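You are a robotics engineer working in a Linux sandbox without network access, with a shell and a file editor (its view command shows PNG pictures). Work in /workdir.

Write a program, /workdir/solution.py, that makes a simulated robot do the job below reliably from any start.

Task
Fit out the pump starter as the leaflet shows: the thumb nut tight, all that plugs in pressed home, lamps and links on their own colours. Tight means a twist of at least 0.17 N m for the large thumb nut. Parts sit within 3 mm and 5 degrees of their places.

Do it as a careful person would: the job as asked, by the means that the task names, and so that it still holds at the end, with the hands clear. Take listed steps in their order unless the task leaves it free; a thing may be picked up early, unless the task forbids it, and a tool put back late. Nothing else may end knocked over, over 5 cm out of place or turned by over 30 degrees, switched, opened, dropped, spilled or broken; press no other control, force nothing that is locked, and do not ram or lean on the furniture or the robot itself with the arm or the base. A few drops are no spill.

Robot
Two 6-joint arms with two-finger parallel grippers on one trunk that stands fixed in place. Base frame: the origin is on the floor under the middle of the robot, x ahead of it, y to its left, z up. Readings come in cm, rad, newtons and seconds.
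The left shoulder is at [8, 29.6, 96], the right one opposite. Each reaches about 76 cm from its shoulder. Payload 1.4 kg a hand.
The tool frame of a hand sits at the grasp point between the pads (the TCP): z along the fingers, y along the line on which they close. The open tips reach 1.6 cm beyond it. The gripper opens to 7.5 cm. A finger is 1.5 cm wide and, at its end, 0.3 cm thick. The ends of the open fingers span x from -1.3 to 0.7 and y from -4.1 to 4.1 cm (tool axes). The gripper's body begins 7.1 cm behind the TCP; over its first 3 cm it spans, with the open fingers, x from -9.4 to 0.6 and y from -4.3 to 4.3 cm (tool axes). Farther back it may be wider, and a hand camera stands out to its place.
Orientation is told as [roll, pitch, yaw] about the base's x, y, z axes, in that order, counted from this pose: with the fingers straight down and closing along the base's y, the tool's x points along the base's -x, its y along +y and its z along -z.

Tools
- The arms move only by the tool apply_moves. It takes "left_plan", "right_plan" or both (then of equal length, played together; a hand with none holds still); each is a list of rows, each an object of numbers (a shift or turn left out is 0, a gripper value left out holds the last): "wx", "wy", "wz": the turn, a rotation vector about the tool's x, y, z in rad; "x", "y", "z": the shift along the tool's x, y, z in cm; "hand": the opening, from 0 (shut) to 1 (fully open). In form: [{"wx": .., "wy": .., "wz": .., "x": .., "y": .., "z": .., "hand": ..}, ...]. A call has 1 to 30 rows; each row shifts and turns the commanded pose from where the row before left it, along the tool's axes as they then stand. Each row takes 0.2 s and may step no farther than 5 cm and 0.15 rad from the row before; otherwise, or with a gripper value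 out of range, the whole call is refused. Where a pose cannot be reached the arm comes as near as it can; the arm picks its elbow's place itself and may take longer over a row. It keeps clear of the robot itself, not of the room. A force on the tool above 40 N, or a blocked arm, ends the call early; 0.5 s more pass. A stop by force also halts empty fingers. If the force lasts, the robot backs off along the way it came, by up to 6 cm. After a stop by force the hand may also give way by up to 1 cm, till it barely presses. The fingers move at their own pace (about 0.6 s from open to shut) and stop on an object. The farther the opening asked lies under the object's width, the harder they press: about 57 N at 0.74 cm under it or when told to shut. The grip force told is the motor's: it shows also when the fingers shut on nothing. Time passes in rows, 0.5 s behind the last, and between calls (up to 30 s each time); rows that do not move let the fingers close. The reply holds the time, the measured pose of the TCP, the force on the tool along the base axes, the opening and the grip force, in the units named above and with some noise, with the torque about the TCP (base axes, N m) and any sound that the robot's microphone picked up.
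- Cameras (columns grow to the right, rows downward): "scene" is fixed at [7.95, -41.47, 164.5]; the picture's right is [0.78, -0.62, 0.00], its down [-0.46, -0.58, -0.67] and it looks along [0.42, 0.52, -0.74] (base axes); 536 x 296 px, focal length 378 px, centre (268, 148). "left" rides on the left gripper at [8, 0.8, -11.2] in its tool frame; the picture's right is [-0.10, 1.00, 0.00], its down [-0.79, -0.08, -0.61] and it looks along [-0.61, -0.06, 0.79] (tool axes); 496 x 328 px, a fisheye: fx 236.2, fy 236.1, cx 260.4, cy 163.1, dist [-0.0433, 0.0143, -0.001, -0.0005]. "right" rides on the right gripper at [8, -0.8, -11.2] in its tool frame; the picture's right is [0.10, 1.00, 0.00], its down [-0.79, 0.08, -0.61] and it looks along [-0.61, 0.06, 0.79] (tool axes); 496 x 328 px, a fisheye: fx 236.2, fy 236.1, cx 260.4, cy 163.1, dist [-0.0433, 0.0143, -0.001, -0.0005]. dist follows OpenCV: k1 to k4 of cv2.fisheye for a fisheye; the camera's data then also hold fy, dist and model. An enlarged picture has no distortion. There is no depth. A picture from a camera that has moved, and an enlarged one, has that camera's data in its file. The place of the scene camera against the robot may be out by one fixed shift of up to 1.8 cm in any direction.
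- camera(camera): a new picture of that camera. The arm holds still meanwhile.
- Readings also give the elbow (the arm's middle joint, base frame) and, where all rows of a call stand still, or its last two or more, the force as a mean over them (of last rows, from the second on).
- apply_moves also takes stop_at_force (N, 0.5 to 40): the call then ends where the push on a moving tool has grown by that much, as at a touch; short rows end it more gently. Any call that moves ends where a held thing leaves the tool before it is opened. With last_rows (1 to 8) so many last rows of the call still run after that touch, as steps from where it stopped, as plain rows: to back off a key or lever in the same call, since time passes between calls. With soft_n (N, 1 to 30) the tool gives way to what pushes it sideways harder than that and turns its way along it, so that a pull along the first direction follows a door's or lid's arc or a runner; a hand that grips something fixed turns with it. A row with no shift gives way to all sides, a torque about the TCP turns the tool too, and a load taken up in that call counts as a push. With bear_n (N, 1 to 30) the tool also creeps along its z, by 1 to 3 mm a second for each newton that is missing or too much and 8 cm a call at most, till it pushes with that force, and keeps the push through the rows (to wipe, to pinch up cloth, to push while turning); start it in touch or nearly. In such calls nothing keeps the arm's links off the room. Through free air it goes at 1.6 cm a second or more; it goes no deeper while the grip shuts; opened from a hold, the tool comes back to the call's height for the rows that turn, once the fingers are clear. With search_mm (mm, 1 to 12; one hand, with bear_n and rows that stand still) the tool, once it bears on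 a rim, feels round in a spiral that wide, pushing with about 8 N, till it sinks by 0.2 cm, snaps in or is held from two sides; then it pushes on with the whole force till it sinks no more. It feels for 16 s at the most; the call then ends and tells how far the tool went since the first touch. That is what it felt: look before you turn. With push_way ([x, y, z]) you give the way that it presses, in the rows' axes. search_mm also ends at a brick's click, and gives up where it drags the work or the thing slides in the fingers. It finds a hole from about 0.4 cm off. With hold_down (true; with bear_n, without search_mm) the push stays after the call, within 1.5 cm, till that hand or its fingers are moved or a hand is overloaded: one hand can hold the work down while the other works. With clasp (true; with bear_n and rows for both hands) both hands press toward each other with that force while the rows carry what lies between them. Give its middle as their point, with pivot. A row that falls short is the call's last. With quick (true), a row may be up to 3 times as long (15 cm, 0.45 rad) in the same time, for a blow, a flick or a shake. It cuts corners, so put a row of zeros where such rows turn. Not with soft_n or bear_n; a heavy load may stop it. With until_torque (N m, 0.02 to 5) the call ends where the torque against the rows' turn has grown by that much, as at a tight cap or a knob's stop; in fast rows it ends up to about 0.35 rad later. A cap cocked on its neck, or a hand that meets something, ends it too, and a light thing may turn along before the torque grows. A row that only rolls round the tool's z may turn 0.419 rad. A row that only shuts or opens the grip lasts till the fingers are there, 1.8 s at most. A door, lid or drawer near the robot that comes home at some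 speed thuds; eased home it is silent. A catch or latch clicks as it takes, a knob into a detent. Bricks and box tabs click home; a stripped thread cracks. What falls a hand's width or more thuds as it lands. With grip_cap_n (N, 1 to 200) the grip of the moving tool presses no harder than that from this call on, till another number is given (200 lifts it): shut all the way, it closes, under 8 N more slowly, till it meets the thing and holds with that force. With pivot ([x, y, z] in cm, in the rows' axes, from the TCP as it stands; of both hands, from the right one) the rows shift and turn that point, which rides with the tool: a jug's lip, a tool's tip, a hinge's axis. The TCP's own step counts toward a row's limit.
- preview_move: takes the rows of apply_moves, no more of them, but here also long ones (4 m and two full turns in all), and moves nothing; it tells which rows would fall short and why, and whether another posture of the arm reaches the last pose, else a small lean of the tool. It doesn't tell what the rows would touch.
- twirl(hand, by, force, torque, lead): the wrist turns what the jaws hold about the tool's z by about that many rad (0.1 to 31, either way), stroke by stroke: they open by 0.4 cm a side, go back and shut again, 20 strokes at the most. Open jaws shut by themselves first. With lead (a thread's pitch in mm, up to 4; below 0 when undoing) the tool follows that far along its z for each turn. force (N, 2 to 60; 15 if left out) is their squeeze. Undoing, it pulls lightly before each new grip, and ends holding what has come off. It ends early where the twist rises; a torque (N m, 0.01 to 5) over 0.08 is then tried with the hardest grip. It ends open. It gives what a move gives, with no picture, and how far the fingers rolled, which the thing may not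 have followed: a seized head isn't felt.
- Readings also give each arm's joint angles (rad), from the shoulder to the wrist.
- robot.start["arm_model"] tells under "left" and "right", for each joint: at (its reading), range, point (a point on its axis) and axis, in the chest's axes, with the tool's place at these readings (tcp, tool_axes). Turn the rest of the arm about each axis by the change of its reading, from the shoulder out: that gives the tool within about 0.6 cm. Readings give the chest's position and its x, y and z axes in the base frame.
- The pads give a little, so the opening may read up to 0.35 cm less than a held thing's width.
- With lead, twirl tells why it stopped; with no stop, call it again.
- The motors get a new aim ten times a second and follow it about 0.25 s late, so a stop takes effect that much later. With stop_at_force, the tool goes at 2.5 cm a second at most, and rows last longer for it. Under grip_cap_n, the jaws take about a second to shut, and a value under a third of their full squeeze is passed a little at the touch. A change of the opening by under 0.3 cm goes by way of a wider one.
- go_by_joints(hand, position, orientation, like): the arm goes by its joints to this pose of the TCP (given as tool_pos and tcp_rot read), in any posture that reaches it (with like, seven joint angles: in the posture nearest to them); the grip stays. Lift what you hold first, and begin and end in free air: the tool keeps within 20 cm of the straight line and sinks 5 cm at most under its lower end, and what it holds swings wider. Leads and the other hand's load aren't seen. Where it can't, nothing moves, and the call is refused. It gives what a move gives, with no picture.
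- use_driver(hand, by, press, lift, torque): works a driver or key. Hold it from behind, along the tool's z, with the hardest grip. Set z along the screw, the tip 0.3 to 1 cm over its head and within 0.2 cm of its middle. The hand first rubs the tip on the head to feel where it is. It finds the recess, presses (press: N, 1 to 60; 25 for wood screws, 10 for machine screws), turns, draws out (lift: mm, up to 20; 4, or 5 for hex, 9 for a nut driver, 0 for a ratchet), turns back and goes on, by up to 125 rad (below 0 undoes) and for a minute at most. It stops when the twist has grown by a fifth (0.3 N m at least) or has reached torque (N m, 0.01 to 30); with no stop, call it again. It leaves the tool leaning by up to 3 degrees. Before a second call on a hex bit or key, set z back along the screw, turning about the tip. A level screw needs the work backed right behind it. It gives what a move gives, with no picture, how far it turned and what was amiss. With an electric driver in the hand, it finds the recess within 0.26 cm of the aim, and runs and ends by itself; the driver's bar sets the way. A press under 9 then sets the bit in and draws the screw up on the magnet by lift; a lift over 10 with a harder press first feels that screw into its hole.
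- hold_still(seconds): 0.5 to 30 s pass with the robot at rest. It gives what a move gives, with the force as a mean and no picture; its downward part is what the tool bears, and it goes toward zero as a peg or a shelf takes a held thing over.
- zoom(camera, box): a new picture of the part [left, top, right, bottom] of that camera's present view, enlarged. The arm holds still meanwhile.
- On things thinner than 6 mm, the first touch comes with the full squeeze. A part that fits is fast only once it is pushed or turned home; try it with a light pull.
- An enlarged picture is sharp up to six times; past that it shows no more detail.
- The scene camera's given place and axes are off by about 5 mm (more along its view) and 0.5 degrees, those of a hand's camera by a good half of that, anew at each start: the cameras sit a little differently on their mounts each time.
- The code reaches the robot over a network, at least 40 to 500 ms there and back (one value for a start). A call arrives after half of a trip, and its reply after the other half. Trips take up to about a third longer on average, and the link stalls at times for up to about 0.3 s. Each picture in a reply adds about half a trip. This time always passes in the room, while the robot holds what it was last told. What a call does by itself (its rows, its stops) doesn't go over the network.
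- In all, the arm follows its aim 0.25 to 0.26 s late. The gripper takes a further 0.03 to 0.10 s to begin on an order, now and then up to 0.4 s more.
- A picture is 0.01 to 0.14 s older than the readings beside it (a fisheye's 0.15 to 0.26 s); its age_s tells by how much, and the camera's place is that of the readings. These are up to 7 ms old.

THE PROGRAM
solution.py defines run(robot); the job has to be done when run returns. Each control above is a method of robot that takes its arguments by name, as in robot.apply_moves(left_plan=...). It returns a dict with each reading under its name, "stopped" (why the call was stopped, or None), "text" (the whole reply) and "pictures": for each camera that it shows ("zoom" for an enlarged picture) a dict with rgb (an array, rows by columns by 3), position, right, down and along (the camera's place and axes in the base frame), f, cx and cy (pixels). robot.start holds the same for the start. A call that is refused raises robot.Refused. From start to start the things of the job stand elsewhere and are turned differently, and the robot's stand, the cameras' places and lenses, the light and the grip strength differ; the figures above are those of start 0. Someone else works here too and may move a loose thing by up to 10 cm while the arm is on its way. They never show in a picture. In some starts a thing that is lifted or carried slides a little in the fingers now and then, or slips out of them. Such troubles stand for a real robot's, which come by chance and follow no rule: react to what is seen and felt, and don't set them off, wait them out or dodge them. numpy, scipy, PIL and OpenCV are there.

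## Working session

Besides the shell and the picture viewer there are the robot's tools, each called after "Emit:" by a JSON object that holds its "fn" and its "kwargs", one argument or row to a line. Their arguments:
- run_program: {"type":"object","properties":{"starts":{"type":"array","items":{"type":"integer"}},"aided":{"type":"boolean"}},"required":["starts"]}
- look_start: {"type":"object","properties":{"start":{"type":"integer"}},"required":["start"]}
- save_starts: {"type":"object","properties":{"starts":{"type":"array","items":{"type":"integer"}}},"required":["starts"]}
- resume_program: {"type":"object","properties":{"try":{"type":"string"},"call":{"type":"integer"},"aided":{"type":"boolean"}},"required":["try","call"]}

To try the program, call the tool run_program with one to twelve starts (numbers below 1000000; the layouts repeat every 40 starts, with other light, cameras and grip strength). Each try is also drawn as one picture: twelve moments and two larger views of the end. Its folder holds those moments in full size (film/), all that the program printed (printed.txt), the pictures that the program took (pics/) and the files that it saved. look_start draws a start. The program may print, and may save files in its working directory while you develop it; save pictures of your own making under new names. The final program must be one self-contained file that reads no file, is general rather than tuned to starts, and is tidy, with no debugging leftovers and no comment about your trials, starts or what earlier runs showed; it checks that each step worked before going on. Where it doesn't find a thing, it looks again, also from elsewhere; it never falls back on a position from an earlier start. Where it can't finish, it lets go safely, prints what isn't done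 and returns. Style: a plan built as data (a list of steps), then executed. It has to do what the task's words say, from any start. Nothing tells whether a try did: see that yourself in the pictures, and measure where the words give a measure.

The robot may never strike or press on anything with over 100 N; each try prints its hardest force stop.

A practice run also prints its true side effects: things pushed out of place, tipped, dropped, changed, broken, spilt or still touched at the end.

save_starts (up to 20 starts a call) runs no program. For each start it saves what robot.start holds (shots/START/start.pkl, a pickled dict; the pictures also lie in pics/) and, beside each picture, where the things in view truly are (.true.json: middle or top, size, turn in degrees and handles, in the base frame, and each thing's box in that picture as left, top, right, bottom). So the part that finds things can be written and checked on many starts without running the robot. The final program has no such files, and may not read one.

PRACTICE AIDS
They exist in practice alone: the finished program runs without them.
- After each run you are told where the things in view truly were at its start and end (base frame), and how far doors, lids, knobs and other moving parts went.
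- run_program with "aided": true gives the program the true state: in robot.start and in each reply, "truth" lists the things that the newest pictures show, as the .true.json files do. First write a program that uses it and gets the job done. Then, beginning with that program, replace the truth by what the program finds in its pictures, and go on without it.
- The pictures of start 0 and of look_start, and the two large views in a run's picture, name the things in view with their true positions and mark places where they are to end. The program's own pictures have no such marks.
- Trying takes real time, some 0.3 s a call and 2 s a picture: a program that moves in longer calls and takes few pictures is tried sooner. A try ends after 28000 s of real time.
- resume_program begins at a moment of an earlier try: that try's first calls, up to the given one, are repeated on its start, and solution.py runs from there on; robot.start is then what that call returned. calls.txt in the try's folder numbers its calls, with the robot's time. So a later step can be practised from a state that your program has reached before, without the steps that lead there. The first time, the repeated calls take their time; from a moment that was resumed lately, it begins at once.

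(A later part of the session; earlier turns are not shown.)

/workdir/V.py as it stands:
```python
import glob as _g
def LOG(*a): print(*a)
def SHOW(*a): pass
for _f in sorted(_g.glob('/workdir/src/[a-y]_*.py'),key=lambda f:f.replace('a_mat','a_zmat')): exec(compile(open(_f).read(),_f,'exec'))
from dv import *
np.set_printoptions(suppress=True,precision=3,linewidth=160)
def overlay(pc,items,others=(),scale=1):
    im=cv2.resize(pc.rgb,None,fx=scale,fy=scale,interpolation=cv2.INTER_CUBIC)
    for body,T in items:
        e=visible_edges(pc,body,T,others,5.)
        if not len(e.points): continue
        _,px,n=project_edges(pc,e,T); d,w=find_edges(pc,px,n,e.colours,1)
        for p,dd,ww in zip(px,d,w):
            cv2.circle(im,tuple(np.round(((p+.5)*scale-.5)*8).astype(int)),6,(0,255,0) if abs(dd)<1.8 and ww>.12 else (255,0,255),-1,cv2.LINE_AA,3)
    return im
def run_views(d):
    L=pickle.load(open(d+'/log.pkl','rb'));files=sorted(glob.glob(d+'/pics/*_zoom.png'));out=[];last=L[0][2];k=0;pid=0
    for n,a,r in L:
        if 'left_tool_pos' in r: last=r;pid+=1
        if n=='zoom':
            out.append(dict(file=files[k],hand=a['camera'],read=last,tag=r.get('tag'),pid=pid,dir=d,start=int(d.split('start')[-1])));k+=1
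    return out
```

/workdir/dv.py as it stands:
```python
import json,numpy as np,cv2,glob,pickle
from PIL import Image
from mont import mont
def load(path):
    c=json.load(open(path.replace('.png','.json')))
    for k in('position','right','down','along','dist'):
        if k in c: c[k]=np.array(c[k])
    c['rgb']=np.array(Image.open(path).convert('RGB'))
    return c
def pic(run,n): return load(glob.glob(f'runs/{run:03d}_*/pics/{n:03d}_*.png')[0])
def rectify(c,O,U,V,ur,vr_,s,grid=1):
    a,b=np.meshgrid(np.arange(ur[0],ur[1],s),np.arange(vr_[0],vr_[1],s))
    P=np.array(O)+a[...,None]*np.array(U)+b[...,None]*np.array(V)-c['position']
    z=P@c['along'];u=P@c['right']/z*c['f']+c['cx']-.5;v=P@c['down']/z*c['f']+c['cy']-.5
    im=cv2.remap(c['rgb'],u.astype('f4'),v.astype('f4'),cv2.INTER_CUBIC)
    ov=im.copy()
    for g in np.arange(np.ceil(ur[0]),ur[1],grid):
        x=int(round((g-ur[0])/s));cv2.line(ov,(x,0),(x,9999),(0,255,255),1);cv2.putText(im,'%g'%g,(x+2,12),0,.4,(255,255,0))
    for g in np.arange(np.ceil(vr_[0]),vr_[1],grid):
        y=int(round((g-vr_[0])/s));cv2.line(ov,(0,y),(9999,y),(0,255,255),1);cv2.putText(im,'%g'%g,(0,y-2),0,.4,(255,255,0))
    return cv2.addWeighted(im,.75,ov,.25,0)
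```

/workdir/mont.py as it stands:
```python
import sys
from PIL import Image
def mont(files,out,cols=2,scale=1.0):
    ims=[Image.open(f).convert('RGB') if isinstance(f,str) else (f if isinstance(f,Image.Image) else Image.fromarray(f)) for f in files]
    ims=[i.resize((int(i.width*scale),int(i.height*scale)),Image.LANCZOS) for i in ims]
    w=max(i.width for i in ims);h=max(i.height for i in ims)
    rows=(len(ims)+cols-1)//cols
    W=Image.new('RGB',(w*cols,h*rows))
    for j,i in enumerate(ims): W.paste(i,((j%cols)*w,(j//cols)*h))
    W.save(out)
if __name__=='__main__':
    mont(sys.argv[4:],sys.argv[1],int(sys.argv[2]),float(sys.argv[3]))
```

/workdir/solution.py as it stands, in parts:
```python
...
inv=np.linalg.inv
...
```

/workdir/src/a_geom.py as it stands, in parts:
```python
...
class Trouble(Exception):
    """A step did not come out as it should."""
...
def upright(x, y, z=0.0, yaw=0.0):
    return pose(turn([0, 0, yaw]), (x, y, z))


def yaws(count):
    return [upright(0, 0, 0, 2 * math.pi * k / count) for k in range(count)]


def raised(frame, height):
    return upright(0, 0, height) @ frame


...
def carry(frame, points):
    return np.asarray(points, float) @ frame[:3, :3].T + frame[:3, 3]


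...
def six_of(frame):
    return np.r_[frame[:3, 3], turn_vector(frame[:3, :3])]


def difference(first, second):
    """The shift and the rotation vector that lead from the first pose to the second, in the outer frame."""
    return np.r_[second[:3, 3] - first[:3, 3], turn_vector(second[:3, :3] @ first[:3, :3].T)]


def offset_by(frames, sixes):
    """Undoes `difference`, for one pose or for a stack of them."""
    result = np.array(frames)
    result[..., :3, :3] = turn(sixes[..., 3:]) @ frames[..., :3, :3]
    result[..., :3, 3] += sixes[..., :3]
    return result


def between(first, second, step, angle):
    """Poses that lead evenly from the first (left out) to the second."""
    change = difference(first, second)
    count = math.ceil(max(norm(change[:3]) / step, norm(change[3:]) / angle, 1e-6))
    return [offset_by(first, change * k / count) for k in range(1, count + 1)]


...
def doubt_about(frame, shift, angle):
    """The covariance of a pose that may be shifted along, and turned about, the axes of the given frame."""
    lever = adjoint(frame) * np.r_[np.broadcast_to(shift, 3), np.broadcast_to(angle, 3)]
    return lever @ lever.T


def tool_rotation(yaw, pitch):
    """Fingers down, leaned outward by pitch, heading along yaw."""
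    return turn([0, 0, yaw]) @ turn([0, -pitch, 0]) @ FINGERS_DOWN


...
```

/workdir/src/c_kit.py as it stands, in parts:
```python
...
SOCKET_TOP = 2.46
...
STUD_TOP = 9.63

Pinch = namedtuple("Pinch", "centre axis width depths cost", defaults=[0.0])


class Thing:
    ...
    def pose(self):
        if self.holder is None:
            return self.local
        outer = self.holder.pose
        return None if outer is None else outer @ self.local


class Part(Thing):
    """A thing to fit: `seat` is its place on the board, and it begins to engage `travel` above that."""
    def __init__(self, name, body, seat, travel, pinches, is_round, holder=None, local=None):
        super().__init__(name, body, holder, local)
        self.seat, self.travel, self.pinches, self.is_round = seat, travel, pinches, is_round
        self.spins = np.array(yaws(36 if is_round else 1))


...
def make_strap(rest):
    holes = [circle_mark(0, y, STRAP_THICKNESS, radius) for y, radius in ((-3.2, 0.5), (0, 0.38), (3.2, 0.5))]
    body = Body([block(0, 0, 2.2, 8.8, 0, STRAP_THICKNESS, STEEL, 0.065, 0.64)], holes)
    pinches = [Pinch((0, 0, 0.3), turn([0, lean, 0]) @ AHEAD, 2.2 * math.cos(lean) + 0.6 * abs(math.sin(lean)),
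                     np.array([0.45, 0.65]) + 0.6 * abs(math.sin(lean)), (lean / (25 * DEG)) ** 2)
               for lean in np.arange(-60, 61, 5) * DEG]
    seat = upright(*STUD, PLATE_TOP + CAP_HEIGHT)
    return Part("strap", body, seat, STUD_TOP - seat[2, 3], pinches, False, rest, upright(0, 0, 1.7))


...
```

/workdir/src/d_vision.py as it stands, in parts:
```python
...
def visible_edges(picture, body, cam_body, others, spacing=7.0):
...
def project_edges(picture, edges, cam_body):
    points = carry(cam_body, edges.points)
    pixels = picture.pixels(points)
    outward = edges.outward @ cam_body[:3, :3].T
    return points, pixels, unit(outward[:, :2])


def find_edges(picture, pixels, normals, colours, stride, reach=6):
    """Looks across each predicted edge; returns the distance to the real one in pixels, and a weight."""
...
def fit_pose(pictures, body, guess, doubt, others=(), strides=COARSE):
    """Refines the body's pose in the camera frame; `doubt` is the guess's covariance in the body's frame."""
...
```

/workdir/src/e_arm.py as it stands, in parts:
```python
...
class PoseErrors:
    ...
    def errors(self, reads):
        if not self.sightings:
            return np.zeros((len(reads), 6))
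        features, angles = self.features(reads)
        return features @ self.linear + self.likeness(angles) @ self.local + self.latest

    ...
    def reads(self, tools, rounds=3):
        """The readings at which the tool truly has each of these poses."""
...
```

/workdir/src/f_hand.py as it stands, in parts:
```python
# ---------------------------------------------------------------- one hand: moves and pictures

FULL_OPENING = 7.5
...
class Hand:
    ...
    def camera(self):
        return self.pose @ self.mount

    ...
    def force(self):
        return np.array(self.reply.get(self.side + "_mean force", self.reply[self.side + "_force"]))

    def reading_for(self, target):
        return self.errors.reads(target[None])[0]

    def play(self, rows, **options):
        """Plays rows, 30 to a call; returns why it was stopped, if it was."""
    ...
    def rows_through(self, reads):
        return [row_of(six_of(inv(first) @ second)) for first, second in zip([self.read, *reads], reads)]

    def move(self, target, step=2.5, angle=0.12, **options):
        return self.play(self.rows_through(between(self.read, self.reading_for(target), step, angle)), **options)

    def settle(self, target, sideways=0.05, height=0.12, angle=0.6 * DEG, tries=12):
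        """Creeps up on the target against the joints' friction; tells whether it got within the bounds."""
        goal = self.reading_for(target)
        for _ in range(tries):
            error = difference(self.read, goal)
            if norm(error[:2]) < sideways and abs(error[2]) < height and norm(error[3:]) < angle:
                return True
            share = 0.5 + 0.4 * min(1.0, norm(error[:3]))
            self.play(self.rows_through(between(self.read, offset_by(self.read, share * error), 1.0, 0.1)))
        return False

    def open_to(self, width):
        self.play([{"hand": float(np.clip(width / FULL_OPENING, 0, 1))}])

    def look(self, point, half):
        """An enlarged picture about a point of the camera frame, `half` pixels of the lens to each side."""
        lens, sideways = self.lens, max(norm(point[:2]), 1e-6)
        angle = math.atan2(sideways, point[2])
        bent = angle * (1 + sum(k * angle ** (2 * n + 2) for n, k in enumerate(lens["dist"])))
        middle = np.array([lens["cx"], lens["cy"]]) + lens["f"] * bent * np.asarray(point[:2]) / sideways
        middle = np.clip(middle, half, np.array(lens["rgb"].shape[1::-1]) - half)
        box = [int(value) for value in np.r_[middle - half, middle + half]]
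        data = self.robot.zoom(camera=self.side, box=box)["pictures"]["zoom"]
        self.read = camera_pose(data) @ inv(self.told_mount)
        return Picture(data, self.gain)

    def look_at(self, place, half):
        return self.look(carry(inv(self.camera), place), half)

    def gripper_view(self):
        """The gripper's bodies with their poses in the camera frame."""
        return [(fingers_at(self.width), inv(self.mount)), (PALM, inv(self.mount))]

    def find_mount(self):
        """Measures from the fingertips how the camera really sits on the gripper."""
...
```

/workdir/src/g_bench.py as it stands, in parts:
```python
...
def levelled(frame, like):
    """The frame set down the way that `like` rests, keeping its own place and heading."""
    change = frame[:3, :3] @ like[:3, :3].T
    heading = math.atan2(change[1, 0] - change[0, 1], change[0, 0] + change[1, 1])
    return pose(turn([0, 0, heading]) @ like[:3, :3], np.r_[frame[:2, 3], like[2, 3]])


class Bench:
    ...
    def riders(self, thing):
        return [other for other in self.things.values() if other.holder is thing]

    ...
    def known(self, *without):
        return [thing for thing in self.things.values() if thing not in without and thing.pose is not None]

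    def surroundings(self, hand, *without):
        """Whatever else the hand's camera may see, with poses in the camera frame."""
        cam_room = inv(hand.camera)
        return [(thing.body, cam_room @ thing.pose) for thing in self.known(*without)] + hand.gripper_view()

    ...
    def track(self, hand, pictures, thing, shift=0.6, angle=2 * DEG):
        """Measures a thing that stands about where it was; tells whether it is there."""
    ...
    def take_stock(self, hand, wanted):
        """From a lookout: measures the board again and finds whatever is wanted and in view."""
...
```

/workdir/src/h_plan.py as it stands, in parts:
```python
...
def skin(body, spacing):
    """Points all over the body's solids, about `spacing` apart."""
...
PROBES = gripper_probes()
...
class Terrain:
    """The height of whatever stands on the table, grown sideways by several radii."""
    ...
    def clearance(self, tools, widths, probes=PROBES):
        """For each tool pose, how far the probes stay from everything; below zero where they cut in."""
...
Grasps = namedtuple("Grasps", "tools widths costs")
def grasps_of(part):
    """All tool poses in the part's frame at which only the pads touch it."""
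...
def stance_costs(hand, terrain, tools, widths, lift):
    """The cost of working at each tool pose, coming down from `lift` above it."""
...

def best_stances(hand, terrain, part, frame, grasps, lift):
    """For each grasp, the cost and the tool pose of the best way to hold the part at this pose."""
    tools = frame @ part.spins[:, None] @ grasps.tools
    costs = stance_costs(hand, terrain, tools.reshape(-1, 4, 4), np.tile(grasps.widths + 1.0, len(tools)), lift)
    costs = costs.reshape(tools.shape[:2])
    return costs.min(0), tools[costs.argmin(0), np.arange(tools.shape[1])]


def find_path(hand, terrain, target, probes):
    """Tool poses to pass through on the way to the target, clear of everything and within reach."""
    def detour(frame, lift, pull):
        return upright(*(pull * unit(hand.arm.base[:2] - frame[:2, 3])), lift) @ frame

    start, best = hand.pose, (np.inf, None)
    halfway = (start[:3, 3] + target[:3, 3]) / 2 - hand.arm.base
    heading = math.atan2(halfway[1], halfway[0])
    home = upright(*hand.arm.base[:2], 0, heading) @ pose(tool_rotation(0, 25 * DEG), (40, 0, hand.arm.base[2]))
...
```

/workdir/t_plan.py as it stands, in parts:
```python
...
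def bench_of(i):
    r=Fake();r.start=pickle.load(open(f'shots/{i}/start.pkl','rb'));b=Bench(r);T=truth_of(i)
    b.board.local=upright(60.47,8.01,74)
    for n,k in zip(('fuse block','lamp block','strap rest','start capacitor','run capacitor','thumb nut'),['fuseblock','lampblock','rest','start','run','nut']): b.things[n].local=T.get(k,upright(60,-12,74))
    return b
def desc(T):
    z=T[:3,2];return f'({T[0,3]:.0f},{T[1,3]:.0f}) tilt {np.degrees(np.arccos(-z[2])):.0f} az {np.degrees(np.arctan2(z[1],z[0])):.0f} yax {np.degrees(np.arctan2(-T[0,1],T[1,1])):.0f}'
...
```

```bash
cd /workdir && cat > t_plan3.py <<'E'
from t_plan import *
G={}
def gr(p):
    if p.name not in G: G[p.name]=grasps_of(p)
    return G[p.name]
ground=np.full(GRID_SHAPE,74,np.float32)
for i in range(40):
    line=[]
    for order in (('start capacitor','run capacitor'),('run capacitor','start capacitor')):
        b=bench_of(i);h=b.hands['left']
        for n in order:
            p=b.things[n];g=gr(p);ter=Terrain(ground,b.known(p));seat=b.board.local@p.seat
            c1,t1=best_stances(h,ter,p,p.pose,g,4);c2,t2=best_stances(h,ter,p,seat,g,p.travel+2);c=c1+c2+g.costs;k=c.argmin()
            line.append(f'{c[k]:.1f}'+(f' {desc(t2[k])} gap {ter.clearance(t2[k][None],g.widths[k]+1)[0]:.2f}' if i==0 else ''));p.holder,p.local=b.board,p.seat
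    p=b.things['strap'];g=gr(p);ter=Terrain(ground,b.known(p));seat=b.board.local@p.seat
    S=[t.seat[:3,3] for t in b.things.values() if isinstance(t,Part) and t.seat[2,3]==SOCKET_TOP]
    R=[upright(*(a+c)/2,math.atan2(*(a-c)[[0,1]]*[1,-1])) for a,c in itertools.permutations(S,2) if norm(a-c)<6.5 and c[1]>a[1]]
    hr,hl=b.hands['right'],b.hands['left']
    c1,t1=best_stances(hr,ter,p,p.pose,g,3);c4,t4=best_stances(hl,ter,p,seat,g,4);res=[]
    lean=lambda k:f'{np.degrees(np.arcsin(g.tools[k][2,1])):.0f}'
    for r in R:
        c2,t2=best_stances(hr,ter,p,b.board.local@r,g,3);ca=c1+c2+g.costs;k=ca.argmin()
        c3,t3=best_stances(hl,ter,p,b.board.local@r,g,3);cb=c3+c4+g.costs;m=cb.argmin()
        res.append((ca[k]+cb[m],f'{six_of(r)[[0,1,5]].round(1)} R {ca[k]:.1f} lean {lean(k)} {desc(t1[k])} L {cb[m]:.1f} lean {lean(m)}'))
    k=(c1+g.costs).argmin()
    print(i,' '.join(line),len(R),min(res)[1] if np.isfinite(min(res)[0]) else f'NONE; best pick {c1[k]:.1f} lean {lean(k)} {desc(t1[k])}','yaw',round(np.degrees(six_of(p.pose)[5])),flush=True)
E
OMP_NUM_THREADS=1 timeout 570 python t_plan3.py
```

```text
0 1.5 (65,16) tilt 50 az -40 yax -40 gap 0.70 2.7 (65,10) tilt 50 az -60 yax -60 gap 0.27 2.3 (65,10) tilt 50 az -60 yax -60 gap 0.35 1.5 (65,16) tilt 50 az -40 yax -40 gap 0.70 16 [-2.2 -7.4  0. ] R 4.6 lean -15 (65,-19) tilt 33 az 64 yax 88 L 3.6 lean 20 yaw -2
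1 1.2 2.7 2.3 1.2 16 [-2.2 -7.4  0. ] R 5.1 lean -15 (69,-16) tilt 47 az 57 yax 72 L 3.6 lean 20 yaw -18
2 1.2 2.7 2.1 1.2 16 [-2.2 -7.4  0. ] R 3.0 lean -10 (66,-10) tilt 46 az 55 yax 65 L 3.6 lean 20 yaw -25
3 1.8 2.7 2.2 1.8 16 [-4.  -6.8  0.6] R 6.1 lean 20 (65,-10) tilt 21 az 19 yax -85 L 3.9 lean 20 yaw 5
4 1.2 2.7 2.2 1.2 16 [-2.2 -7.4  0. ] R 3.2 lean -10 (66,-16) tilt 46 az 63 yax 73 L 3.6 lean 20 yaw -17
5 1.2 2.7 2.1 1.2 16 [-2.2 -3.5  0. ] R 5.9 lean -15 (67,-14) tilt 52 az 70 yax 82 L 3.6 lean 20 yaw -8
6 1.2 2.7 2.1 1.2 16 [-5.9 -1.6  0. ] R 2.9 lean -5 (66,-19) tilt 50 az 64 yax 68 L 3.6 lean 20 yaw -22
7 1.2 2.7 2.1 1.2 16 NONE; best pick inf lean 60 (70,-17) tilt 120 az -167 yax -77 yaw 13
8 1.7 2.7 2.1 1.7 16 [-4.  -4.8  1.2] R 5.4 lean 15 (67,-17) tilt 47 az -39 yax -54 L 3.6 lean 20 yaw 36
9 1.2 2.7 2.4 1.2 16 [-5.9 -1.6  0. ] R 2.0 lean 0 (66,-16) tilt 50 az 55 yax 55 L 3.6 lean 20 yaw -35
10 1.2 2.7 2.2 1.2 16 [-2.2 -7.4  0. ] R 4.6 lean -15 (66,-17) tilt 42 az 62 yax 79 L 3.6 lean 20 yaw -11
11 2.2 2.7 2.2 2.2 16 NONE; best pick inf lean 60 (68,-14) tilt 120 az -180 yax -90 yaw 0
12 1.2 2.7 2.1 1.2 16 [-2.2 -7.4  0. ] R 4.0 lean -10 (67,-19) tilt 51 az 68 yax 76 L 3.6 lean 20 yaw -14
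13 1.2 2.7 2.2 1.2 16 [-5.9 -1.6  0. ] R 2.7 lean -5 (66,-13) tilt 50 az 62 yax 66 L 3.6 lean 20 yaw -24
14 1.2 2.7 2.3 1.2 16 NONE; best pick inf lean 60 (70,-18) tilt 120 az -176 yax -86 yaw 4
15 1.2 2.7 2.3 1.2 16 [-4.  -6.8  0.6] R 4.6 lean 20 (64,-15) tilt 20 az 7 yax -83 L 3.8 lean 20 yaw 7
16 1.2 2.7 2.1 1.2 16 NONE; best pick inf lean 60 (68,-13) tilt 120 az -172 yax -82 yaw 8
17 1.2 2.7 2.1 1.2 16 NONE; best pick inf lean 60 (72,-10) tilt 120 az -172 yax -82 yaw 8
18 1.2 2.7 2.3 1.2 16 [-5.9 -1.6  0. ] R 2.2 lean -5 (67,-15) tilt 50 az 60 yax 64 L 3.6 lean 20 yaw -26
19 1.2 2.7 2.1 1.2 16 [-2.2 -7.4  0. ] R 3.0 lean -5 (66,-11) tilt 50 az 68 yax 72 L 3.6 lean 20 yaw -18
20 1.2 2.7 2.1 1.2 16 NONE; best pick inf lean 60 (71,-15) tilt 120 az -155 yax -65 yaw 25
21 1.2 2.7 2.2 1.2 16 NONE; best pick inf lean 60 (66,-15) tilt 120 az -167 yax -77 yaw 13
22 1.2 2.7 2.2 1.2 16 NONE; best pick inf lean 60 (68,-17) tilt 120 az 176 yax -94 yaw -4
23 1.5 2.7 2.2 1.5 16 NONE; best pick inf lean 60 (70,-15) tilt 120 az -173 yax -83 yaw 7
24 1.2 2.7 2.2 1.2 16 NONE; best pick inf lean 60 (74,-16) tilt 120 az 167 yax -103 yaw -13
25 1.6 2.7 2.2 1.6 16 [-2.2 -7.4  0. ] R 4.8 lean -15 (65,-14) tilt 38 az 69 yax 89 L 3.6 lean 20 yaw -1
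26 1.2 2.7 2.1 1.2 16 [-2.2 -7.4  0. ] R 3.6 lean -10 (65,-12) tilt 51 az 74 yax 82 L 3.6 lean 20 yaw -8
27 1.2 5.1 2.2 1.2 16 [-2.2 -3.5  0. ] R 5.8 lean -15 (70,-15) tilt 52 az 60 yax 72 L 3.6 lean 20 yaw -18
28 1.7 2.7 2.1 1.7 16 NONE; best pick inf lean 60 (68,-15) tilt 120 az 176 yax -94 yaw -4
29 1.9 2.7 2.2 1.9 16 NONE; best pick inf lean 60 (68,-11) tilt 120 az 177 yax -93 yaw -3
30 1.2 2.7 2.1 1.2 16 NONE; best pick inf lean 60 (70,-14) tilt 120 az -180 yax -90 yaw 0
31 1.3 2.7 2.1 1.3 16 NONE; best pick inf lean 60 (67,-13) tilt 120 az -168 yax -78 yaw 12
32 1.2 2.7 2.3 1.2 16 [-4.  -6.8  0.6] R 6.2 lean 20 (65,-10) tilt 21 az 17 yax -87 L 3.9 lean 20 yaw 3
33 1.7 2.7 2.2 1.7 16 [-2.2 -7.4  0. ] R 3.5 lean -10 (68,-17) tilt 51 az 62 yax 70 L 3.6 lean 20 yaw -20
34 1.3 2.7 2.3 1.3 16 NONE; best pick inf lean 60 (71,-8) tilt 120 az -170 yax -80 yaw 10
35 1.2 2.7 2.2 1.2 16 [-2.2 -7.4  0. ] R 3.5 lean -10 (66,-16) tilt 46 az 68 yax 78 L 3.6 lean 20 yaw -12
36 1.2 2.7 2.2 1.2 16 NONE; best pick inf lean 60 (71,-14) tilt 120 az 165 yax -105 yaw -15
37 1.2 2.7 2.2 1.2 16 NONE; best pick inf lean 60 (79,-13) tilt 120 az -173 yax -83 yaw 7
38 1.2 2.7 2.1 1.2 16 NONE; best pick inf lean 60 (67,-15) tilt 120 az -177 yax -87 yaw 3
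39 1.2 2.7 2.2 1.2 16 NONE; best pick inf lean 60 (71,-16) tilt 120 az 175 yax -95 yaw -5
```

```bash
cd /workdir && python - <<'E'
s=open('src/c_kit.py').read()
s=s.replace('''        self.spins = np.array(yaws(36 if is_round else 1))
''','''        self.set_down = self.take_up = [Spin(2 * math.pi * k / 36) for k in range(36 if is_round else 1)]
''')
s=s.replace('''Pinch = namedtuple("Pinch", "centre axis width depths cost", defaults=[0.0])
''','''Pinch = namedtuple("Pinch", "centre axis width depths cost", defaults=[0.0])
Spin = namedtuple("Spin", "angle wider cost", defaults=[0.0, 0.0])
''')
s=s.replace('''np.array([0.45, 0.65]) + 0.6 * abs(math.sin(lean)), (lean / (25 * DEG)) ** 2)
               for lean in np.arange(-60, 61, 5) * DEG]''','''np.array([0.3, 0.5, 0.7]) + 0.6 * abs(math.sin(lean)), (lean / (25 * DEG)) ** 2)
               for lean in np.arange(-30, 31, 5) * DEG]''')
s=s.replace('''    return Part("strap", body, seat, STUD_TOP - seat[2, 3], pinches, False, rest, upright(0, 0, 1.7))
''','''    strap = Part("strap", body, seat, STUD_TOP - seat[2, 3], pinches, False, rest, upright(0, 0, 1.7))
    # Met askew, the loose strap turns into line with the pads as they close.
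    strap.take_up = [Spin(skew, 2.2 * (1 / math.cos(skew) - 1 + abs(math.tan(skew))), (skew / (30 * DEG)) ** 2)
                     for skew in np.arange(-50, 51, 10) * DEG]
    return strap
''')
open('src/c_kit.py','w').write(s)
s=open('src/h_plan.py').read()
a=s.index('def best_stances');b=s.index('def find_path')
s=s[:a]+'''def best_stances(hand, terrain, frame, spins, grasps, lift):
    """For each grasp of a part at this pose: the cost of the best stance, and which spin gives it."""
    tools = np.concatenate([frame @ upright(0, 0, 0, spin.angle) @ grasps.tools for spin in spins])
    widths = np.concatenate([grasps.widths + 1.0 + spin.wider for spin in spins])
    costs = stance_costs(hand, terrain, tools, widths, lift).reshape(len(spins), -1) + [[spin.cost] for spin in spins]
    return costs.min(0), costs.argmin(0)


'''+s[b:]
open('src/h_plan.py','w').write(s)
E
cat > t_plan3.py <<'E'
from t_plan import *
G={}
def gr(p):
    if p.name not in G: G[p.name]=grasps_of(p)
    return G[p.name]
ground=np.full(GRID_SHAPE,74,np.float32);cache={}
for i in range(40):
    b=bench_of(i)
    for n in ('start capacitor','run capacitor'): p=b.things[n];p.holder,p.local=b.board,p.seat
    p=b.things['strap'];g=gr(p);ter=Terrain(ground,b.known(p));seat=b.board.local@p.seat
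    S=[t.seat[:3,3] for t in b.things.values() if isinstance(t,Part) and t.seat[2,3]==SOCKET_TOP]
    R=[upright(*(a+c)/2,math.atan2(*(a-c)[[0,1]]*[1,-1])) for a,c in itertools.permutations(S,2) if norm(a-c)<6.5 and c[1]>a[1]]
    R=[r@upright(0,0,0,math.pi) if r[0,0]<0 else r for r in R]
    hr,hl=b.hands['right'],b.hands['left'];t=time.time()
    c1,s1=best_stances(hr,ter,p.pose,p.take_up,g,3);res=[]
    lean=lambda k:f'{np.degrees(np.arcsin(g.tools[k][2,1])):.0f}'
    if not cache:
        c4,_=best_stances(hl,ter,seat,p.set_down,g,4)
        for j,r in enumerate(R):
            cache[j]=best_stances(hr,ter,b.board.local@r,p.set_down,g,3)[0],best_stances(hl,ter,b.board.local@r,p.take_up,g,3)
            cb=cache[j][1][0]+c4+g.costs;m=cb.argmin();print(six_of(r)[[0,1,5]].round(1),round(cb[m],2),round(c4[m],2),lean(m),p.take_up[cache[j][1][1][m]].angle/DEG,desc(seat@g.tools[m]))
    for j,r in enumerate(R):
        c2,(c3,_)=cache[j];ca=c1+c2+g.costs;k=ca.argmin();cb=c3+c4+g.costs;m=cb.argmin();sp=p.take_up[s1[k]]
        res.append((ca[k]+cb[m],f'{six_of(r)[[0,1,5]].round(1)} R {ca[k]:.1f} lean {lean(k)} skew {sp.angle/DEG:.0f} {desc(p.pose@upright(0,0,0,sp.angle)@g.tools[k])} L {cb[m]:.1f} lean {lean(m)}'))
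    print(i,min(res)[1] if np.isfinite(min(res)[0]) else f'NONE; best pick {c1.min():.1f}','yaw',round(np.degrees(six_of(p.pose)[5])),round(time.time()-t,1),flush=True)
E
OMP_NUM_THREADS=1 timeout 570 python t_plan3.py
```

```text
[ 3.8 -6.4  0. ] 5.16 0.55 30 0.0 (65,13) tilt 36 az -36 yax -90
[-1.6  5.8  0. ] 3.3 0.98 20 0.0 (65,13) tilt 40 az -64 yax -90
[-3.8  4.7  1. ] 3.35 0.97 20 0.0 (65,13) tilt 44 az -68 yax -90
[ 0.8 -9.  -1.4] inf inf 30 -50.0 (66,13) tilt 150 az -180 yax -90
[-2.2 -7.4  0. ] 3.24 1.1 20 0.0 (65,13) tilt 36 az -59 yax -90
[-4.  -6.8  0.6] 3.41 1.1 20 0.0 (65,13) tilt 36 az -59 yax -90
[ 0.8 -4.8 -1.4] 6.65 1.52 -25 20.0 (65,12) tilt 27 az 23 yax 90
[-2.2 -3.5  0. ] 3.22 1.1 20 0.0 (65,13) tilt 36 az -59 yax -90
[-4.  -4.8  1.2] 3.31 0.98 20 0.0 (65,13) tilt 40 az -64 yax -90
[-1.9  0.8 -0.1] 3.23 1.1 20 0.0 (65,13) tilt 36 az -59 yax -90
[-4.  -0.3  1. ] 3.23 0.98 20 0.0 (65,13) tilt 40 az -64 yax -90
[-4.  -2.9 -1. ] 4.09 1.26 -25 0.0 (65,13) tilt 25 az 12 yax 90
[-5.9 -1.6  0. ] 3.22 1.1 20 0.0 (65,13) tilt 36 az -59 yax -90
[-3.8  2.1 -1.1] 3.76 1.26 -25 0.0 (65,13) tilt 25 az 12 yax 90
[-5.9  3.6  0. ] 3.22 1.1 20 0.0 (65,13) tilt 36 az -59 yax -90
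[-3.8  7.3 -1.1] 3.75 1.26 -25 0.0 (65,13) tilt 25 az 12 yax 90
0 [-2.2 -7.4  0. ] R 3.2 lean -10 skew -10 (65,-19) tilt 46 az 68 yax 78 L 3.2 lean 20 yaw -2 11.6
1 [-2.2 -7.4  0. ] R 3.5 lean -5 skew -20 (68,-16) tilt 50 az 48 yax 52 L 3.2 lean 20 yaw -18 0.2
2 [-5.9 -1.6  0. ] R 2.4 lean -5 skew -10 (66,-11) tilt 45 az 50 yax 55 L 3.2 lean 20 yaw -25 0.2
3 [-2.2 -7.4  0. ] R 4.0 lean -5 skew -20 (65,-11) tilt 50 az 71 yax 75 L 3.2 lean 20 yaw 5 0.3
4 [-5.9 -1.6  0. ] R 2.5 lean -5 skew -10 (66,-16) tilt 45 az 58 yax 63 L 3.2 lean 20 yaw -17 0.3
5 [-2.2 -7.4  0. ] R 3.6 lean -5 skew -20 (67,-14) tilt 50 az 58 yax 62 L 3.2 lean 20 yaw -8 0.2
6 [-5.9 -1.6  0. ] R 2.7 lean -5 skew -10 (66,-19) tilt 45 az 53 yax 58 L 3.2 lean 20 yaw -22 0.3
7 [-4.  -4.8  1.2] R 5.4 lean 0 skew 50 (69,-17) tilt 50 az -27 yax -27 L 3.3 lean 20 yaw 13 0.2
8 [-4.  -4.8  1.2] R 3.9 lean 5 skew 20 (67,-17) tilt 50 az -30 yax -34 L 3.3 lean 20 yaw 36 0.2
9 [-2.2 -7.4  0. ] R 2.3 lean -10 skew 0 (66,-16) tilt 41 az 43 yax 55 L 3.2 lean 20 yaw -35 0.3
10 [-2.2 -7.4  0. ] R 3.3 lean -5 skew -10 (66,-18) tilt 50 az 65 yax 69 L 3.2 lean 20 yaw -11 0.3
11 [-5.9 -1.6  0. ] R 4.8 lean 0 skew -50 (67,-14) tilt 50 az 40 yax 40 L 3.2 lean 20 yaw 0 0.2
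12 [-2.2 -7.4  0. ] R 3.1 lean -5 skew -10 (67,-19) tilt 50 az 62 yax 66 L 3.2 lean 20 yaw -14 0.3
13 [-5.9 -1.6  0. ] R 2.6 lean -5 skew 0 (66,-13) tilt 45 az 61 yax 66 L 3.2 lean 20 yaw -24 0.3
14 [-5.9 -1.6  0. ] R 5.1 lean 0 skew -50 (69,-19) tilt 50 az 44 yax 44 L 3.2 lean 20 yaw 4 0.2
15 [-4.  -6.8  0.6] R 3.6 lean 20 skew 0 (64,-15) tilt 20 az 7 yax -83 L 3.4 lean 20 yaw 7 0.3
16 [-5.9 -1.6  0. ] R 4.9 lean 0 skew -50 (67,-13) tilt 50 az 48 yax 48 L 3.2 lean 20 yaw 8 0.2
17 [-2.2 -7.4  0. ] R 6.2 lean -5 skew -50 (70,-11) tilt 50 az 44 yax 48 L 3.2 lean 20 yaw 8 0.1
18 [-5.9 -1.6  0. ] R 2.4 lean -5 skew -10 (66,-15) tilt 45 az 49 yax 54 L 3.2 lean 20 yaw -26 0.3
19 [-5.9 -1.6  0. ] R 2.6 lean -5 skew -10 (66,-11) tilt 45 az 57 yax 62 L 3.2 lean 20 yaw -18 0.2
20 [-4.  -4.8  1.2] R 5.2 lean 0 skew 50 (70,-15) tilt 50 az -15 yax -15 L 3.3 lean 20 yaw 25 0.1
21 [-4.  -6.8  0.6] R 4.5 lean -20 skew 10 (65,-15) tilt 20 az 23 yax 113 L 3.4 lean 20 yaw 13 0.3
22 [-2.2 -7.4  0. ] R 4.1 lean -5 skew -20 (67,-18) tilt 50 az 62 yax 66 L 3.2 lean 20 yaw -4 0.3
23 [-5.9 -1.6  0. ] R 5.2 lean 0 skew -50 (69,-16) tilt 50 az 47 yax 47 L 3.2 lean 20 yaw 7 0.1
24 [-5.9 -1.6  0. ] R 5.7 lean 0 skew -50 (72,-16) tilt 50 az 27 yax 27 L 3.2 lean 20 yaw -13 0.1
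25 [-2.2 -7.4  0. ] R 3.1 lean -10 skew -10 (65,-14) tilt 46 az 69 yax 79 L 3.2 lean 20 yaw -1 0.3
26 [-2.2 -7.4  0. ] R 2.7 lean -5 skew -10 (65,-12) tilt 50 az 68 yax 72 L 3.2 lean 20 yaw -8 0.3
27 [-2.2 -7.4  0. ] R 3.6 lean -10 skew -10 (69,-15) tilt 51 az 54 yax 62 L 3.2 lean 20 yaw -18 0.2
28 [-2.2 -7.4  0. ] R 3.7 lean -5 skew -20 (67,-16) tilt 50 az 62 yax 66 L 3.2 lean 20 yaw -4 0.3
29 [-2.2 -7.4  0. ] R 3.9 lean -5 skew -20 (67,-12) tilt 50 az 63 yax 67 L 3.2 lean 20 yaw -3 0.2
30 [-5.9 -1.6  0. ] R 4.9 lean 0 skew -50 (69,-14) tilt 50 az 40 yax 40 L 3.2 lean 20 yaw 0 0.2
31 [-5.9 -1.6  0. ] R 4.8 lean 0 skew -50 (66,-14) tilt 50 az 52 yax 52 L 3.2 lean 20 yaw 12 0.3
32 [-2.2 -7.4  0. ] R 3.8 lean -5 skew -20 (65,-11) tilt 50 az 69 yax 73 L 3.2 lean 20 yaw 3 0.3
33 [-2.2 -7.4  0. ] R 2.7 lean -5 skew -10 (67,-17) tilt 50 az 56 yax 60 L 3.2 lean 20 yaw -20 0.2
34 [-2.2 -7.4  0. ] R 6.4 lean -5 skew -50 (70,-9) tilt 50 az 46 yax 50 L 3.2 lean 20 yaw 10 0.1
35 [-2.2 -7.4  0. ] R 2.7 lean -5 skew -10 (66,-16) tilt 50 az 64 yax 68 L 3.2 lean 20 yaw -12 0.3
36 [-2.2 -7.4  0. ] R 4.3 lean -5 skew -20 (70,-14) tilt 50 az 51 yax 55 L 3.2 lean 20 yaw -15 0.1
37 NONE; best pick inf yaw 7 0.0
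38 [-2.2 -7.4  0. ] R 4.7 lean -10 skew -20 (66,-16) tilt 51 az 65 yax 73 L 3.2 lean 20 yaw 3 0.3
39 [-5.9 -1.6  0. ] R 5.0 lean 0 skew -50 (70,-16) tilt 50 az 35 yax 35 L 3.2 lean 20 yaw -5 0.1
```

```bash
cd /workdir
cat > src/i_job.py <<'E'
# ---------------------------------------------------------------- handling the parts

Move = namedtuple("Move", "hand stance width opening place")
LOOKOUT_HEIGHT, LOOKOUT_PITCH = 12.0, 22 * DEG


def centre_of(thing):
    return carry(thing.pose, np.mean([solid.centre for solid in thing.body.solids], 0))


class Fitter(Bench):
    """Takes the parts from where they lie to where they belong."""

    def __init__(self, robot):
        super().__init__(robot)
        self.ground = None

    def loose_things(self):
        return [thing for thing in self.things.values() if thing.holder is None and thing is not self.board]

    def terrain(self, *without):
        things = [thing for thing in self.known(*without) if not isinstance(thing.holder, Hand)]
        return Terrain(np.full(GRID_SHAPE, self.level if things else 0, np.float32), things)

    def travel(self, hand, target):
        """Takes the hand to a pose by a free way, with the other one parked."""
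        for other in self.hands.values():
            if other is not hand and not other.parked:
                self.park(other)
        self.go(hand, target)

    def go(self, hand, target):
        loads = [carry(part.local, skin(part.body, 0.8)) for part in self.riders(hand)]
        probes = np.concatenate([PROBES] + [np.c_[load, np.tile([1, 0, 0], (len(load), 1))] for load in loads])
        if hand.follow(find_path(hand, self.terrain(), target, probes)):
            raise Trouble("the hand was stopped on its way")

    def park(self, hand):
        self.go(hand, pose(tool_rotation(0, 12 * DEG), hand.arm.base + [21, 0, 5]))
        hand.parked = True

    def survey(self, least=0):
        """Visits lookouts, at least so many, until every loose thing is found."""
        for count, (side, x, y, yaw) in enumerate(LOOKOUTS):
            missing = [thing for thing in [self.board] + self.loose_things() if thing.local is None]
            if count >= least and not missing:
                return
            hand = self.hands[side]
            self.travel(hand, pose(tool_rotation(yaw * DEG, LOOKOUT_PITCH), (x, y, hand.arm.base[2] + LOOKOUT_HEIGHT)))
            if hand.mount is hand.told_mount:
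                hand.find_mount()
            self.take_stock(hand, self.loose_things())

    def next_move(self, part):
        """The best way to get the part to its seat, or to a place from which another grasp can."""
        grasps, terrain = grasps_of(part), self.terrain(part)
        hands, count = list(self.hands.values()), len(grasps.costs)

        def costs(frame, spins, lift):
            found = [best_stances(hand, terrain, frame, spins, grasps, lift) for hand in hands]
            return [np.concatenate(field) for field in zip(*found)]

        seat = self.board.pose @ part.seat
        first, spins = costs(part.pose, part.take_up, 3.0)
        first += np.tile(grasps.costs, len(hands))
        places, onward = [seat], costs(seat, part.set_down, part.travel + 1.5)[0][None]
        total = first + onward
        LOG("direct", part.name, total.min())  # DEV
        place, best = np.unravel_index(total.argmin(), total.shape)
        if not np.isfinite(total[place, best]):
            raise Trouble("no grasp leads to its place")
        spin, width = part.take_up[spins[best]], grasps.widths[best % count]
        return Move(hands[best // count], upright(0, 0, 0, spin.angle) @ grasps.tools[best % count], width,
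                    width + 1.0 + spin.wider, places[place])

    def locate(self, hand, part, half):
        """Measures a part where it waits; tells whether it is there."""
        picture = hand.look_at(centre_of(part), half)
        if part.holder is None:
            return self.track(hand, [picture], part)
        if not self.track(hand, [picture], part.holder):
            return False
        fit = self.fit(hand, [picture], part, part.pose, [0.15, 0.15, 0.03], np.array([1, 1, 3]) * DEG, FINE)
        LOG("locate", part.name, round(fit.quality, 2), fit.count, difference(part.pose, hand.camera @ fit.pose))  # DEV
        if fit.quality > GOOD_FIT:
            part.local = levelled(inv(part.holder.pose) @ hand.camera @ fit.pose, part.local)
        return fit.quality > GOOD_FIT

    def inspect_grip(self, hand, part, shift, angle, picture=None):
        """Measures how the part sits between the fingers; tells whether it is there."""
        picture = picture or hand.look_at(centre_of(part), 60)
        doubt = doubt_about(inv(part.local), [shift, 0.05, shift], [1.5 * DEG, angle, 1.5 * DEG])
        others = self.surroundings(hand, part)
        fit = fit_pose([picture], part.body, inv(hand.mount) @ part.local, doubt, others)
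        LOG("grip", part.name, round(fit.quality, 2), fit.count, difference(part.local, hand.mount @ fit.pose), "sd", np.sqrt(fit.doubt.diagonal()))  # DEV
        SHOW([picture], part.body, fit, others, "grip")  # DEV
        if fit.quality > GOOD_FIT:
            part.local = hand.mount @ fit.pose
        return fit.quality > GOOD_FIT

    def take(self, part, move):
        hand = move.hand
        top = carry(part.pose, np.concatenate([solid.points for solid in part.body.solids]))[:, 2].max()
        hover = top + 2.5 - (part.pose @ move.stance)[2, 3]
        self.travel(hand, raised(part.pose @ move.stance, hover))
        hand.open_to(min(move.opening + 1.5, FULL_OPENING))
        if not self.locate(hand, part, 120):
            raise Trouble("it is not where it was")
        hand.open_to(move.opening + 0.3)
        hand.settle(raised(part.pose @ move.stance, hover - 0.5), 0.2, 0.4, 2 * DEG)
        hand.move(raised(part.pose @ move.stance, 0.7), 0.7)
        hand.settle(raised(part.pose @ move.stance, 0.3), 0.15, 0.3, 1.5 * DEG)
        if not self.locate(hand, part, 90):
            raise Trouble("it is not where it was")
        LOG("settled", hand.settle(part.pose @ move.stance, 0.07, 0.08, 1 * DEG))  # DEV
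        held, start = inv(hand.pose) @ part.pose, hand.pose
        hand.open_to(0)
        LOG("closed", hand.width, move.width, hand.reply[hand.side + "_grip_force"], difference(start, hand.pose))  # DEV
        if abs(hand.width - move.width + 0.15) > 0.5:
            raise Trouble("the fingers did not close on it")
        part.holder, part.local = hand, held
        hand.glide(start, 1.3)
        hand.move(raised(start, 3.0), 0.8)
        if not self.inspect_grip(hand, part, 0.3, 6 * DEG):
            raise Trouble("it is not in the fingers")

    def bring(self, hand, part, place, lift):
        """Carries the part to just above a place and lines it up; returns the spin that it has there."""
        grasp = Grasps(inv(part.local)[None], np.array([hand.width]), np.zeros(1))
        cost, spin = best_stances(hand, self.terrain(part), place, part.set_down, grasp, lift + 1.5)
        LOG("bring", cost, spin)  # DEV
        if not np.isfinite(cost[0]):
            raise Trouble("it sits badly in the fingers")
        place = place @ upright(0, 0, 0, part.set_down[spin[0]].angle)
        self.travel(hand, raised(place, lift + 2.0) @ inv(part.local))
        for height, bound in ((lift + 1.6, 0.2), (lift + 0.3, 0.08)):
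            hand.settle(raised(place, height) @ inv(part.local), bound, 2 * bound, 1 * DEG)
            if not self.track(hand, [hand.look_at(centre_of(part), 120)], self.board):
                raise Trouble("the board is not in sight")
            if not self.inspect_grip(hand, part, 0.2, 4 * DEG):
                raise Trouble("it is not in the fingers")
        LOG("lined up", hand.settle(raised(place, lift + 0.15) @ inv(part.local)), difference(place, part.pose))  # DEV
        return place
E
python - <<'E'
s=open('/workdir/src/f_hand.py').read()
a=s.index('    def move(self');b=s.index('    def open_to')
s=s[:a]+'''    def move(self, target, step=2.5, angle=0.12, **options):
        return self.play(self.rows_through(between(self.read, self.reading_for(target), step, angle)), **options)

    def follow(self, route):
        """Passes through the poses, resting a moment at each so as not to cut the corners."""
        tools = [tool for pair in zip([self.pose, *route], route) for tool in between(*pair, 2.5, 0.12) + [pair[1]]]
        return self.play(self.rows_through(self.errors.reads(np.array(tools))))

    def settle(self, target, sideways=0.05, height=0.12, angle=0.6 * DEG, tries=12):
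        """Creeps up on the target against the joints' friction; tells whether it got within the bounds."""
        goal, start, asked = self.reading_for(target), self.read, np.zeros(6)
        for _ in range(tries):
            error = difference(self.read, goal)
            if norm(error[:2]) < sideways and abs(error[2]) < height and norm(error[3:]) < angle:
                return True
            if norm((asked - difference(start, self.read))[:3]) > 2.0:
                break
            step = error * (0.5 + 0.4 * min(1.0, norm(error[:3])))
            asked += step
            if self.shift(step):
                break
        return False

    def shift(self, six, **options):
        """Moves the aim by a shift and a rotation vector, both along the room's axes."""
        return self.play(self.rows_through(between(self.read, offset_by(self.read, six), 1.0, 0.1)), **options)

    def glide(self, start, rise, step=0.3):
        """Goes straight up or down from a pose in short steps, keeping to the line."""
        count = math.ceil(abs(rise) / step)
        for k in range(count):
            error = difference(self.read, self.reading_for(raised(start, rise * k / count)))
            self.shift(0.4 * error + np.r_[rise / count * UP, 0, 0, 0])
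            LOG("glide", difference(start, self.pose), self.force)  # DEV

'''+s[b:]
open('/workdir/src/f_hand.py','w').write(s)
E
cat > devpre.py <<'E'
import pickle, time, traceback
np.set_printoptions(suppress=True,precision=3,linewidth=200)
class Log:
    me=None
    def __init__(s,robot):
        Log.me=s; s.r=robot; s.start=robot.start; s.Refused=robot.Refused; s.log=[('start',{},s.slim(robot.start))]; s.t0=time.time(); s.shown=0; s.pics=0
    def slim(s,r):
        d={k:v for k,v in r.items() if k not in('pictures',)}
        d['pictures']={c:{k:v for k,v in p.items() if k!='rgb'} for c,p in r.get('pictures',{}).items()}
        return d
    def __getattr__(s,n):
        def f(**k):
            r=getattr(s.r,n)(**k); s.log.append((n,k,s.slim(r)))
            if r.get('stopped'): LOG('STOPPED',r['stopped'])
            extra=[l for l in r['text'].split('\n') if n!='zoom' and not l.startswith(('clock','left_','right_','chest','left joints','right joints'))]
            if extra: LOG('SAID',extra)
            return r
        return f
    def save(s): pickle.dump(s.log,open('log.pkl','wb'))
LINES=[]
def LOG(*a):
    m=Log.me
    line=(f'[{len(m.log)-1} {time.time()-m.t0:.0f}s] ' if m else '')+' '.join(str(round(float(x),3)) if isinstance(x,(float,np.floating)) else str(x) for x in a)
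    LINES.append(line)
    if ECHO: print(line)
ECHO=False
def overlay(pc,items,others=(),scale=1):
    im=cv2.resize(pc.rgb,None,fx=scale,fy=scale,interpolation=cv2.INTER_CUBIC)
    for body,T in items:
        e=visible_edges(pc,body,T,others,6.)
        if not len(e.points): continue
        _,px,n=project_edges(pc,e,T); d,w=find_edges(pc,px,n,e.colours,1)
        for p,dd,ww in zip(px,d,w):
            cv2.circle(im,tuple(np.round(((p+.5)*scale-.5)*8).astype(int)),6,(0,255,0) if abs(dd)<1.8 and ww>.12 else (255,0,255),-1,cv2.LINE_AA,3)
    return im
SHOWING=True
def SHOW(pictures,body,fit,others,name):
    m=Log.me
    if m and SHOWING:
        m.shown+=1
        cv2.imwrite(f'fit_{len(m.log)-1:04d}_{name.replace(" ","_")}.jpg',overlay(pictures[0],[(body,fit.pose)],others)[...,::-1],[1,88])
def dev_run(body):
    def run(robot):
        r=Log(robot)
        try: body(r)
        except Exception: LOG(traceback.format_exc()); print(traceback.format_exc()[-600:])
        finally:
            r.save(); open('lines.txt','w').write('\n'.join(LINES)+'\n')
    return run
E
cat > build.py <<'E'
import sys,glob,re
src=''.join(open(f).read() for f in sorted(glob.glob('/workdir/src/[a-y]_*.py')))
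if len(sys.argv)>1:
    src+='\n\n'+open('/workdir/devpre.py').read()+'\n'+''.join(open(f).read() for f in sys.argv[1:])
else:
    src=''.join(l for l in src.splitlines(True) if not l.rstrip().endswith('# DEV'))
compile(src,'s','exec');open('/workdir/solution.py','w').write(src)
E
cat > x1.py <<'E'
def body(r):
    f=Fitter(r); f.survey(4)
    for t in [f.board]+f.loose_things(): LOG(t.name,six_of(t.local))
    for name,mode in (('first relay',0),('red lamp',1),('first fuse carrier',1)):
        part=f.things[name]; move=f.next_move(part); hand=move.hand
        f.take(part,move); place=f.bring(hand,part,move.place,part.travel)
        start=hand.pose
        hand.glide(start,-0.75,0.15)
        LOG('at',difference(place,part.pose))
        down=(-hand.read[2,:3]).tolist()
        if mode==0:
            for k in range(14):
                hand.shift(np.array([0,0,-0.4,0,0,0])); LOG('push',difference(place,part.pose),hand.force,hand.reply[hand.side+'_torque'])
                if hand.force[2]>25: break
            f.inspect_grip(hand,part,0.3,6*DEG); LOG('at',difference(place,part.pose))
            hand.shift(np.array([0,0,0.4*(k+1),0,0,0])); LOG('back',difference(place,part.pose),hand.force)
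        else:
            for n in (10,20,30):
                hand.play([{'x':0.}]*10,bear_n=n,push_way=down); LOG('bear',n,difference(place,part.pose),hand.force,hand.reply[hand.side+'_torque'])
                f.inspect_grip(hand,part,0.3,6*DEG); LOG('at',difference(place,part.pose))
        hand.open_to(move.width+1.0); LOG('opened',difference(place,part.pose))
        part.holder,part.local=f.board,part.seat
        hand.move(raised(hand.pose,4),0.8)
        picture=hand.look_at(centre_of(part),90)
        f.track(hand,[picture],f.board)
        fit=f.fit(hand,[picture],part,part.pose,0.3,4*DEG); LOG('seated?',fit.quality,fit.count,difference(part.pose,hand.camera@fit.pose))
run=dev_run(body)
E
python build.py x1.py && cat > V.py <<'E'
import glob as _g
for _f in sorted(_g.glob('/workdir/src/[a-y]_*.py')): exec(compile(open(_f).read(),_f,'exec'))
exec(open('/workdir/devpre.py').read()); ECHO=True
from dv import *
E
OMP_NUM_THREADS=1 python -c "import V"
```

```text
(no output)
```

Emit:
{"fn": "run_program", "kwargs": {
  "starts": [1]
}}

```text
start 1: the program ran to its end; ended at 234 s after 203 calls; force stops 1, the hardest at 40 N; side effects: none; picture: runs/009_start1/film.png
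truly, at the start (base frame, cm): start capacitor middle [59.9, 27.9, 77.6], turned -93.0 degrees; run capacitor middle [69.0, 26.8, 77.6], turned -87.0 degrees; capacitor strap middle [69.1, -15.7, 76.0], turned -108.0 degrees; fuse carrier middle [50.1, 34.4, 76.5], turned -86.0 degrees; plug-in relay middle [42.4, 33.8, 76.7], turned -86.0 degrees; fuse carrier middle [50.5, 28.8, 76.5], turned -86.0 degrees; plug-in relay middle [42.8, 28.2, 76.7], turned -86.0 degrees; red pilot lamp middle [47.1, -10.0, 76.3], turned -77.0 degrees; red link plug middle [42.3, -15.8, 76.2], turned -77.0 degrees; yellow pilot lamp middle [48.1, -14.3, 76.3], turned -77.0 degrees; yellow link plug middle [40.3, -6.8, 76.2], turned -77.0 degrees; green pilot lamp middle [46.2, -5.7, 76.3], turned -77.0 degrees; blue link plug middle [41.3, -11.3, 76.2], turned -77.0 degrees; large thumb nut middle [60.7, -16.1, 74.7], turned -85.0 degrees; brown mailer left front ear middle [41.8, -39.5, 74.1], turned to -0.0 degrees (shut 90.0, open 0.0); fuse block middle [46.7, 31.3, 74.7], turned -86.0 degrees
truly, at the end (base frame, cm): start capacitor middle [59.9, 27.9, 77.6], turned -93.0 degrees; run capacitor middle [69.0, 26.8, 77.6], turned -87.0 degrees; capacitor strap middle [69.1, -15.7, 76.0], turned -108.0 degrees; fuse carrier middle [50.0, 34.3, 76.5], turned -88.0 degrees; plug-in relay middle [42.2, 34.0, 76.7], turned -88.0 degrees; fuse carrier middle [64.6, 3.7, 78.0], turned -90.0 degrees; plug-in relay middle [58.9, 11.4, 77.8], turned -90.0 degrees; red pilot lamp middle [58.3, 6.4, 77.3], turned -52.0 degrees; red link plug middle [42.2, -15.8, 76.2], turned -77.0 degrees; yellow pilot lamp middle [48.0, -14.2, 76.3], turned -77.0 degrees; yellow link plug middle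 [40.1, -6.8, 76.2], turned -77.0 degrees; green pilot lamp middle [46.0, -5.7, 76.3], turned -77.0 degrees; blue link plug middle [41.2, -11.3, 76.2], turned -77.0 degrees; large thumb nut middle [60.7, -16.1, 74.7], turned -85.0 degrees; strap rest middle [69.1, -15.7, 74.8], turned -108.0 degrees; pump starter leaflet middle [85.9, 12.5, 87.3], turned -94.0 degrees
truly, parts that move: brown mailer left front ear turns from 90 (shut) to 0 (open) degrees: -0 at the start, -0 to -0 on the way, -0 at the end; brown mailer left inner wall turns from 90 (shut) to 0 (open) degrees: 0 at the start, 0 to 0 on the way, 0 at the end
```

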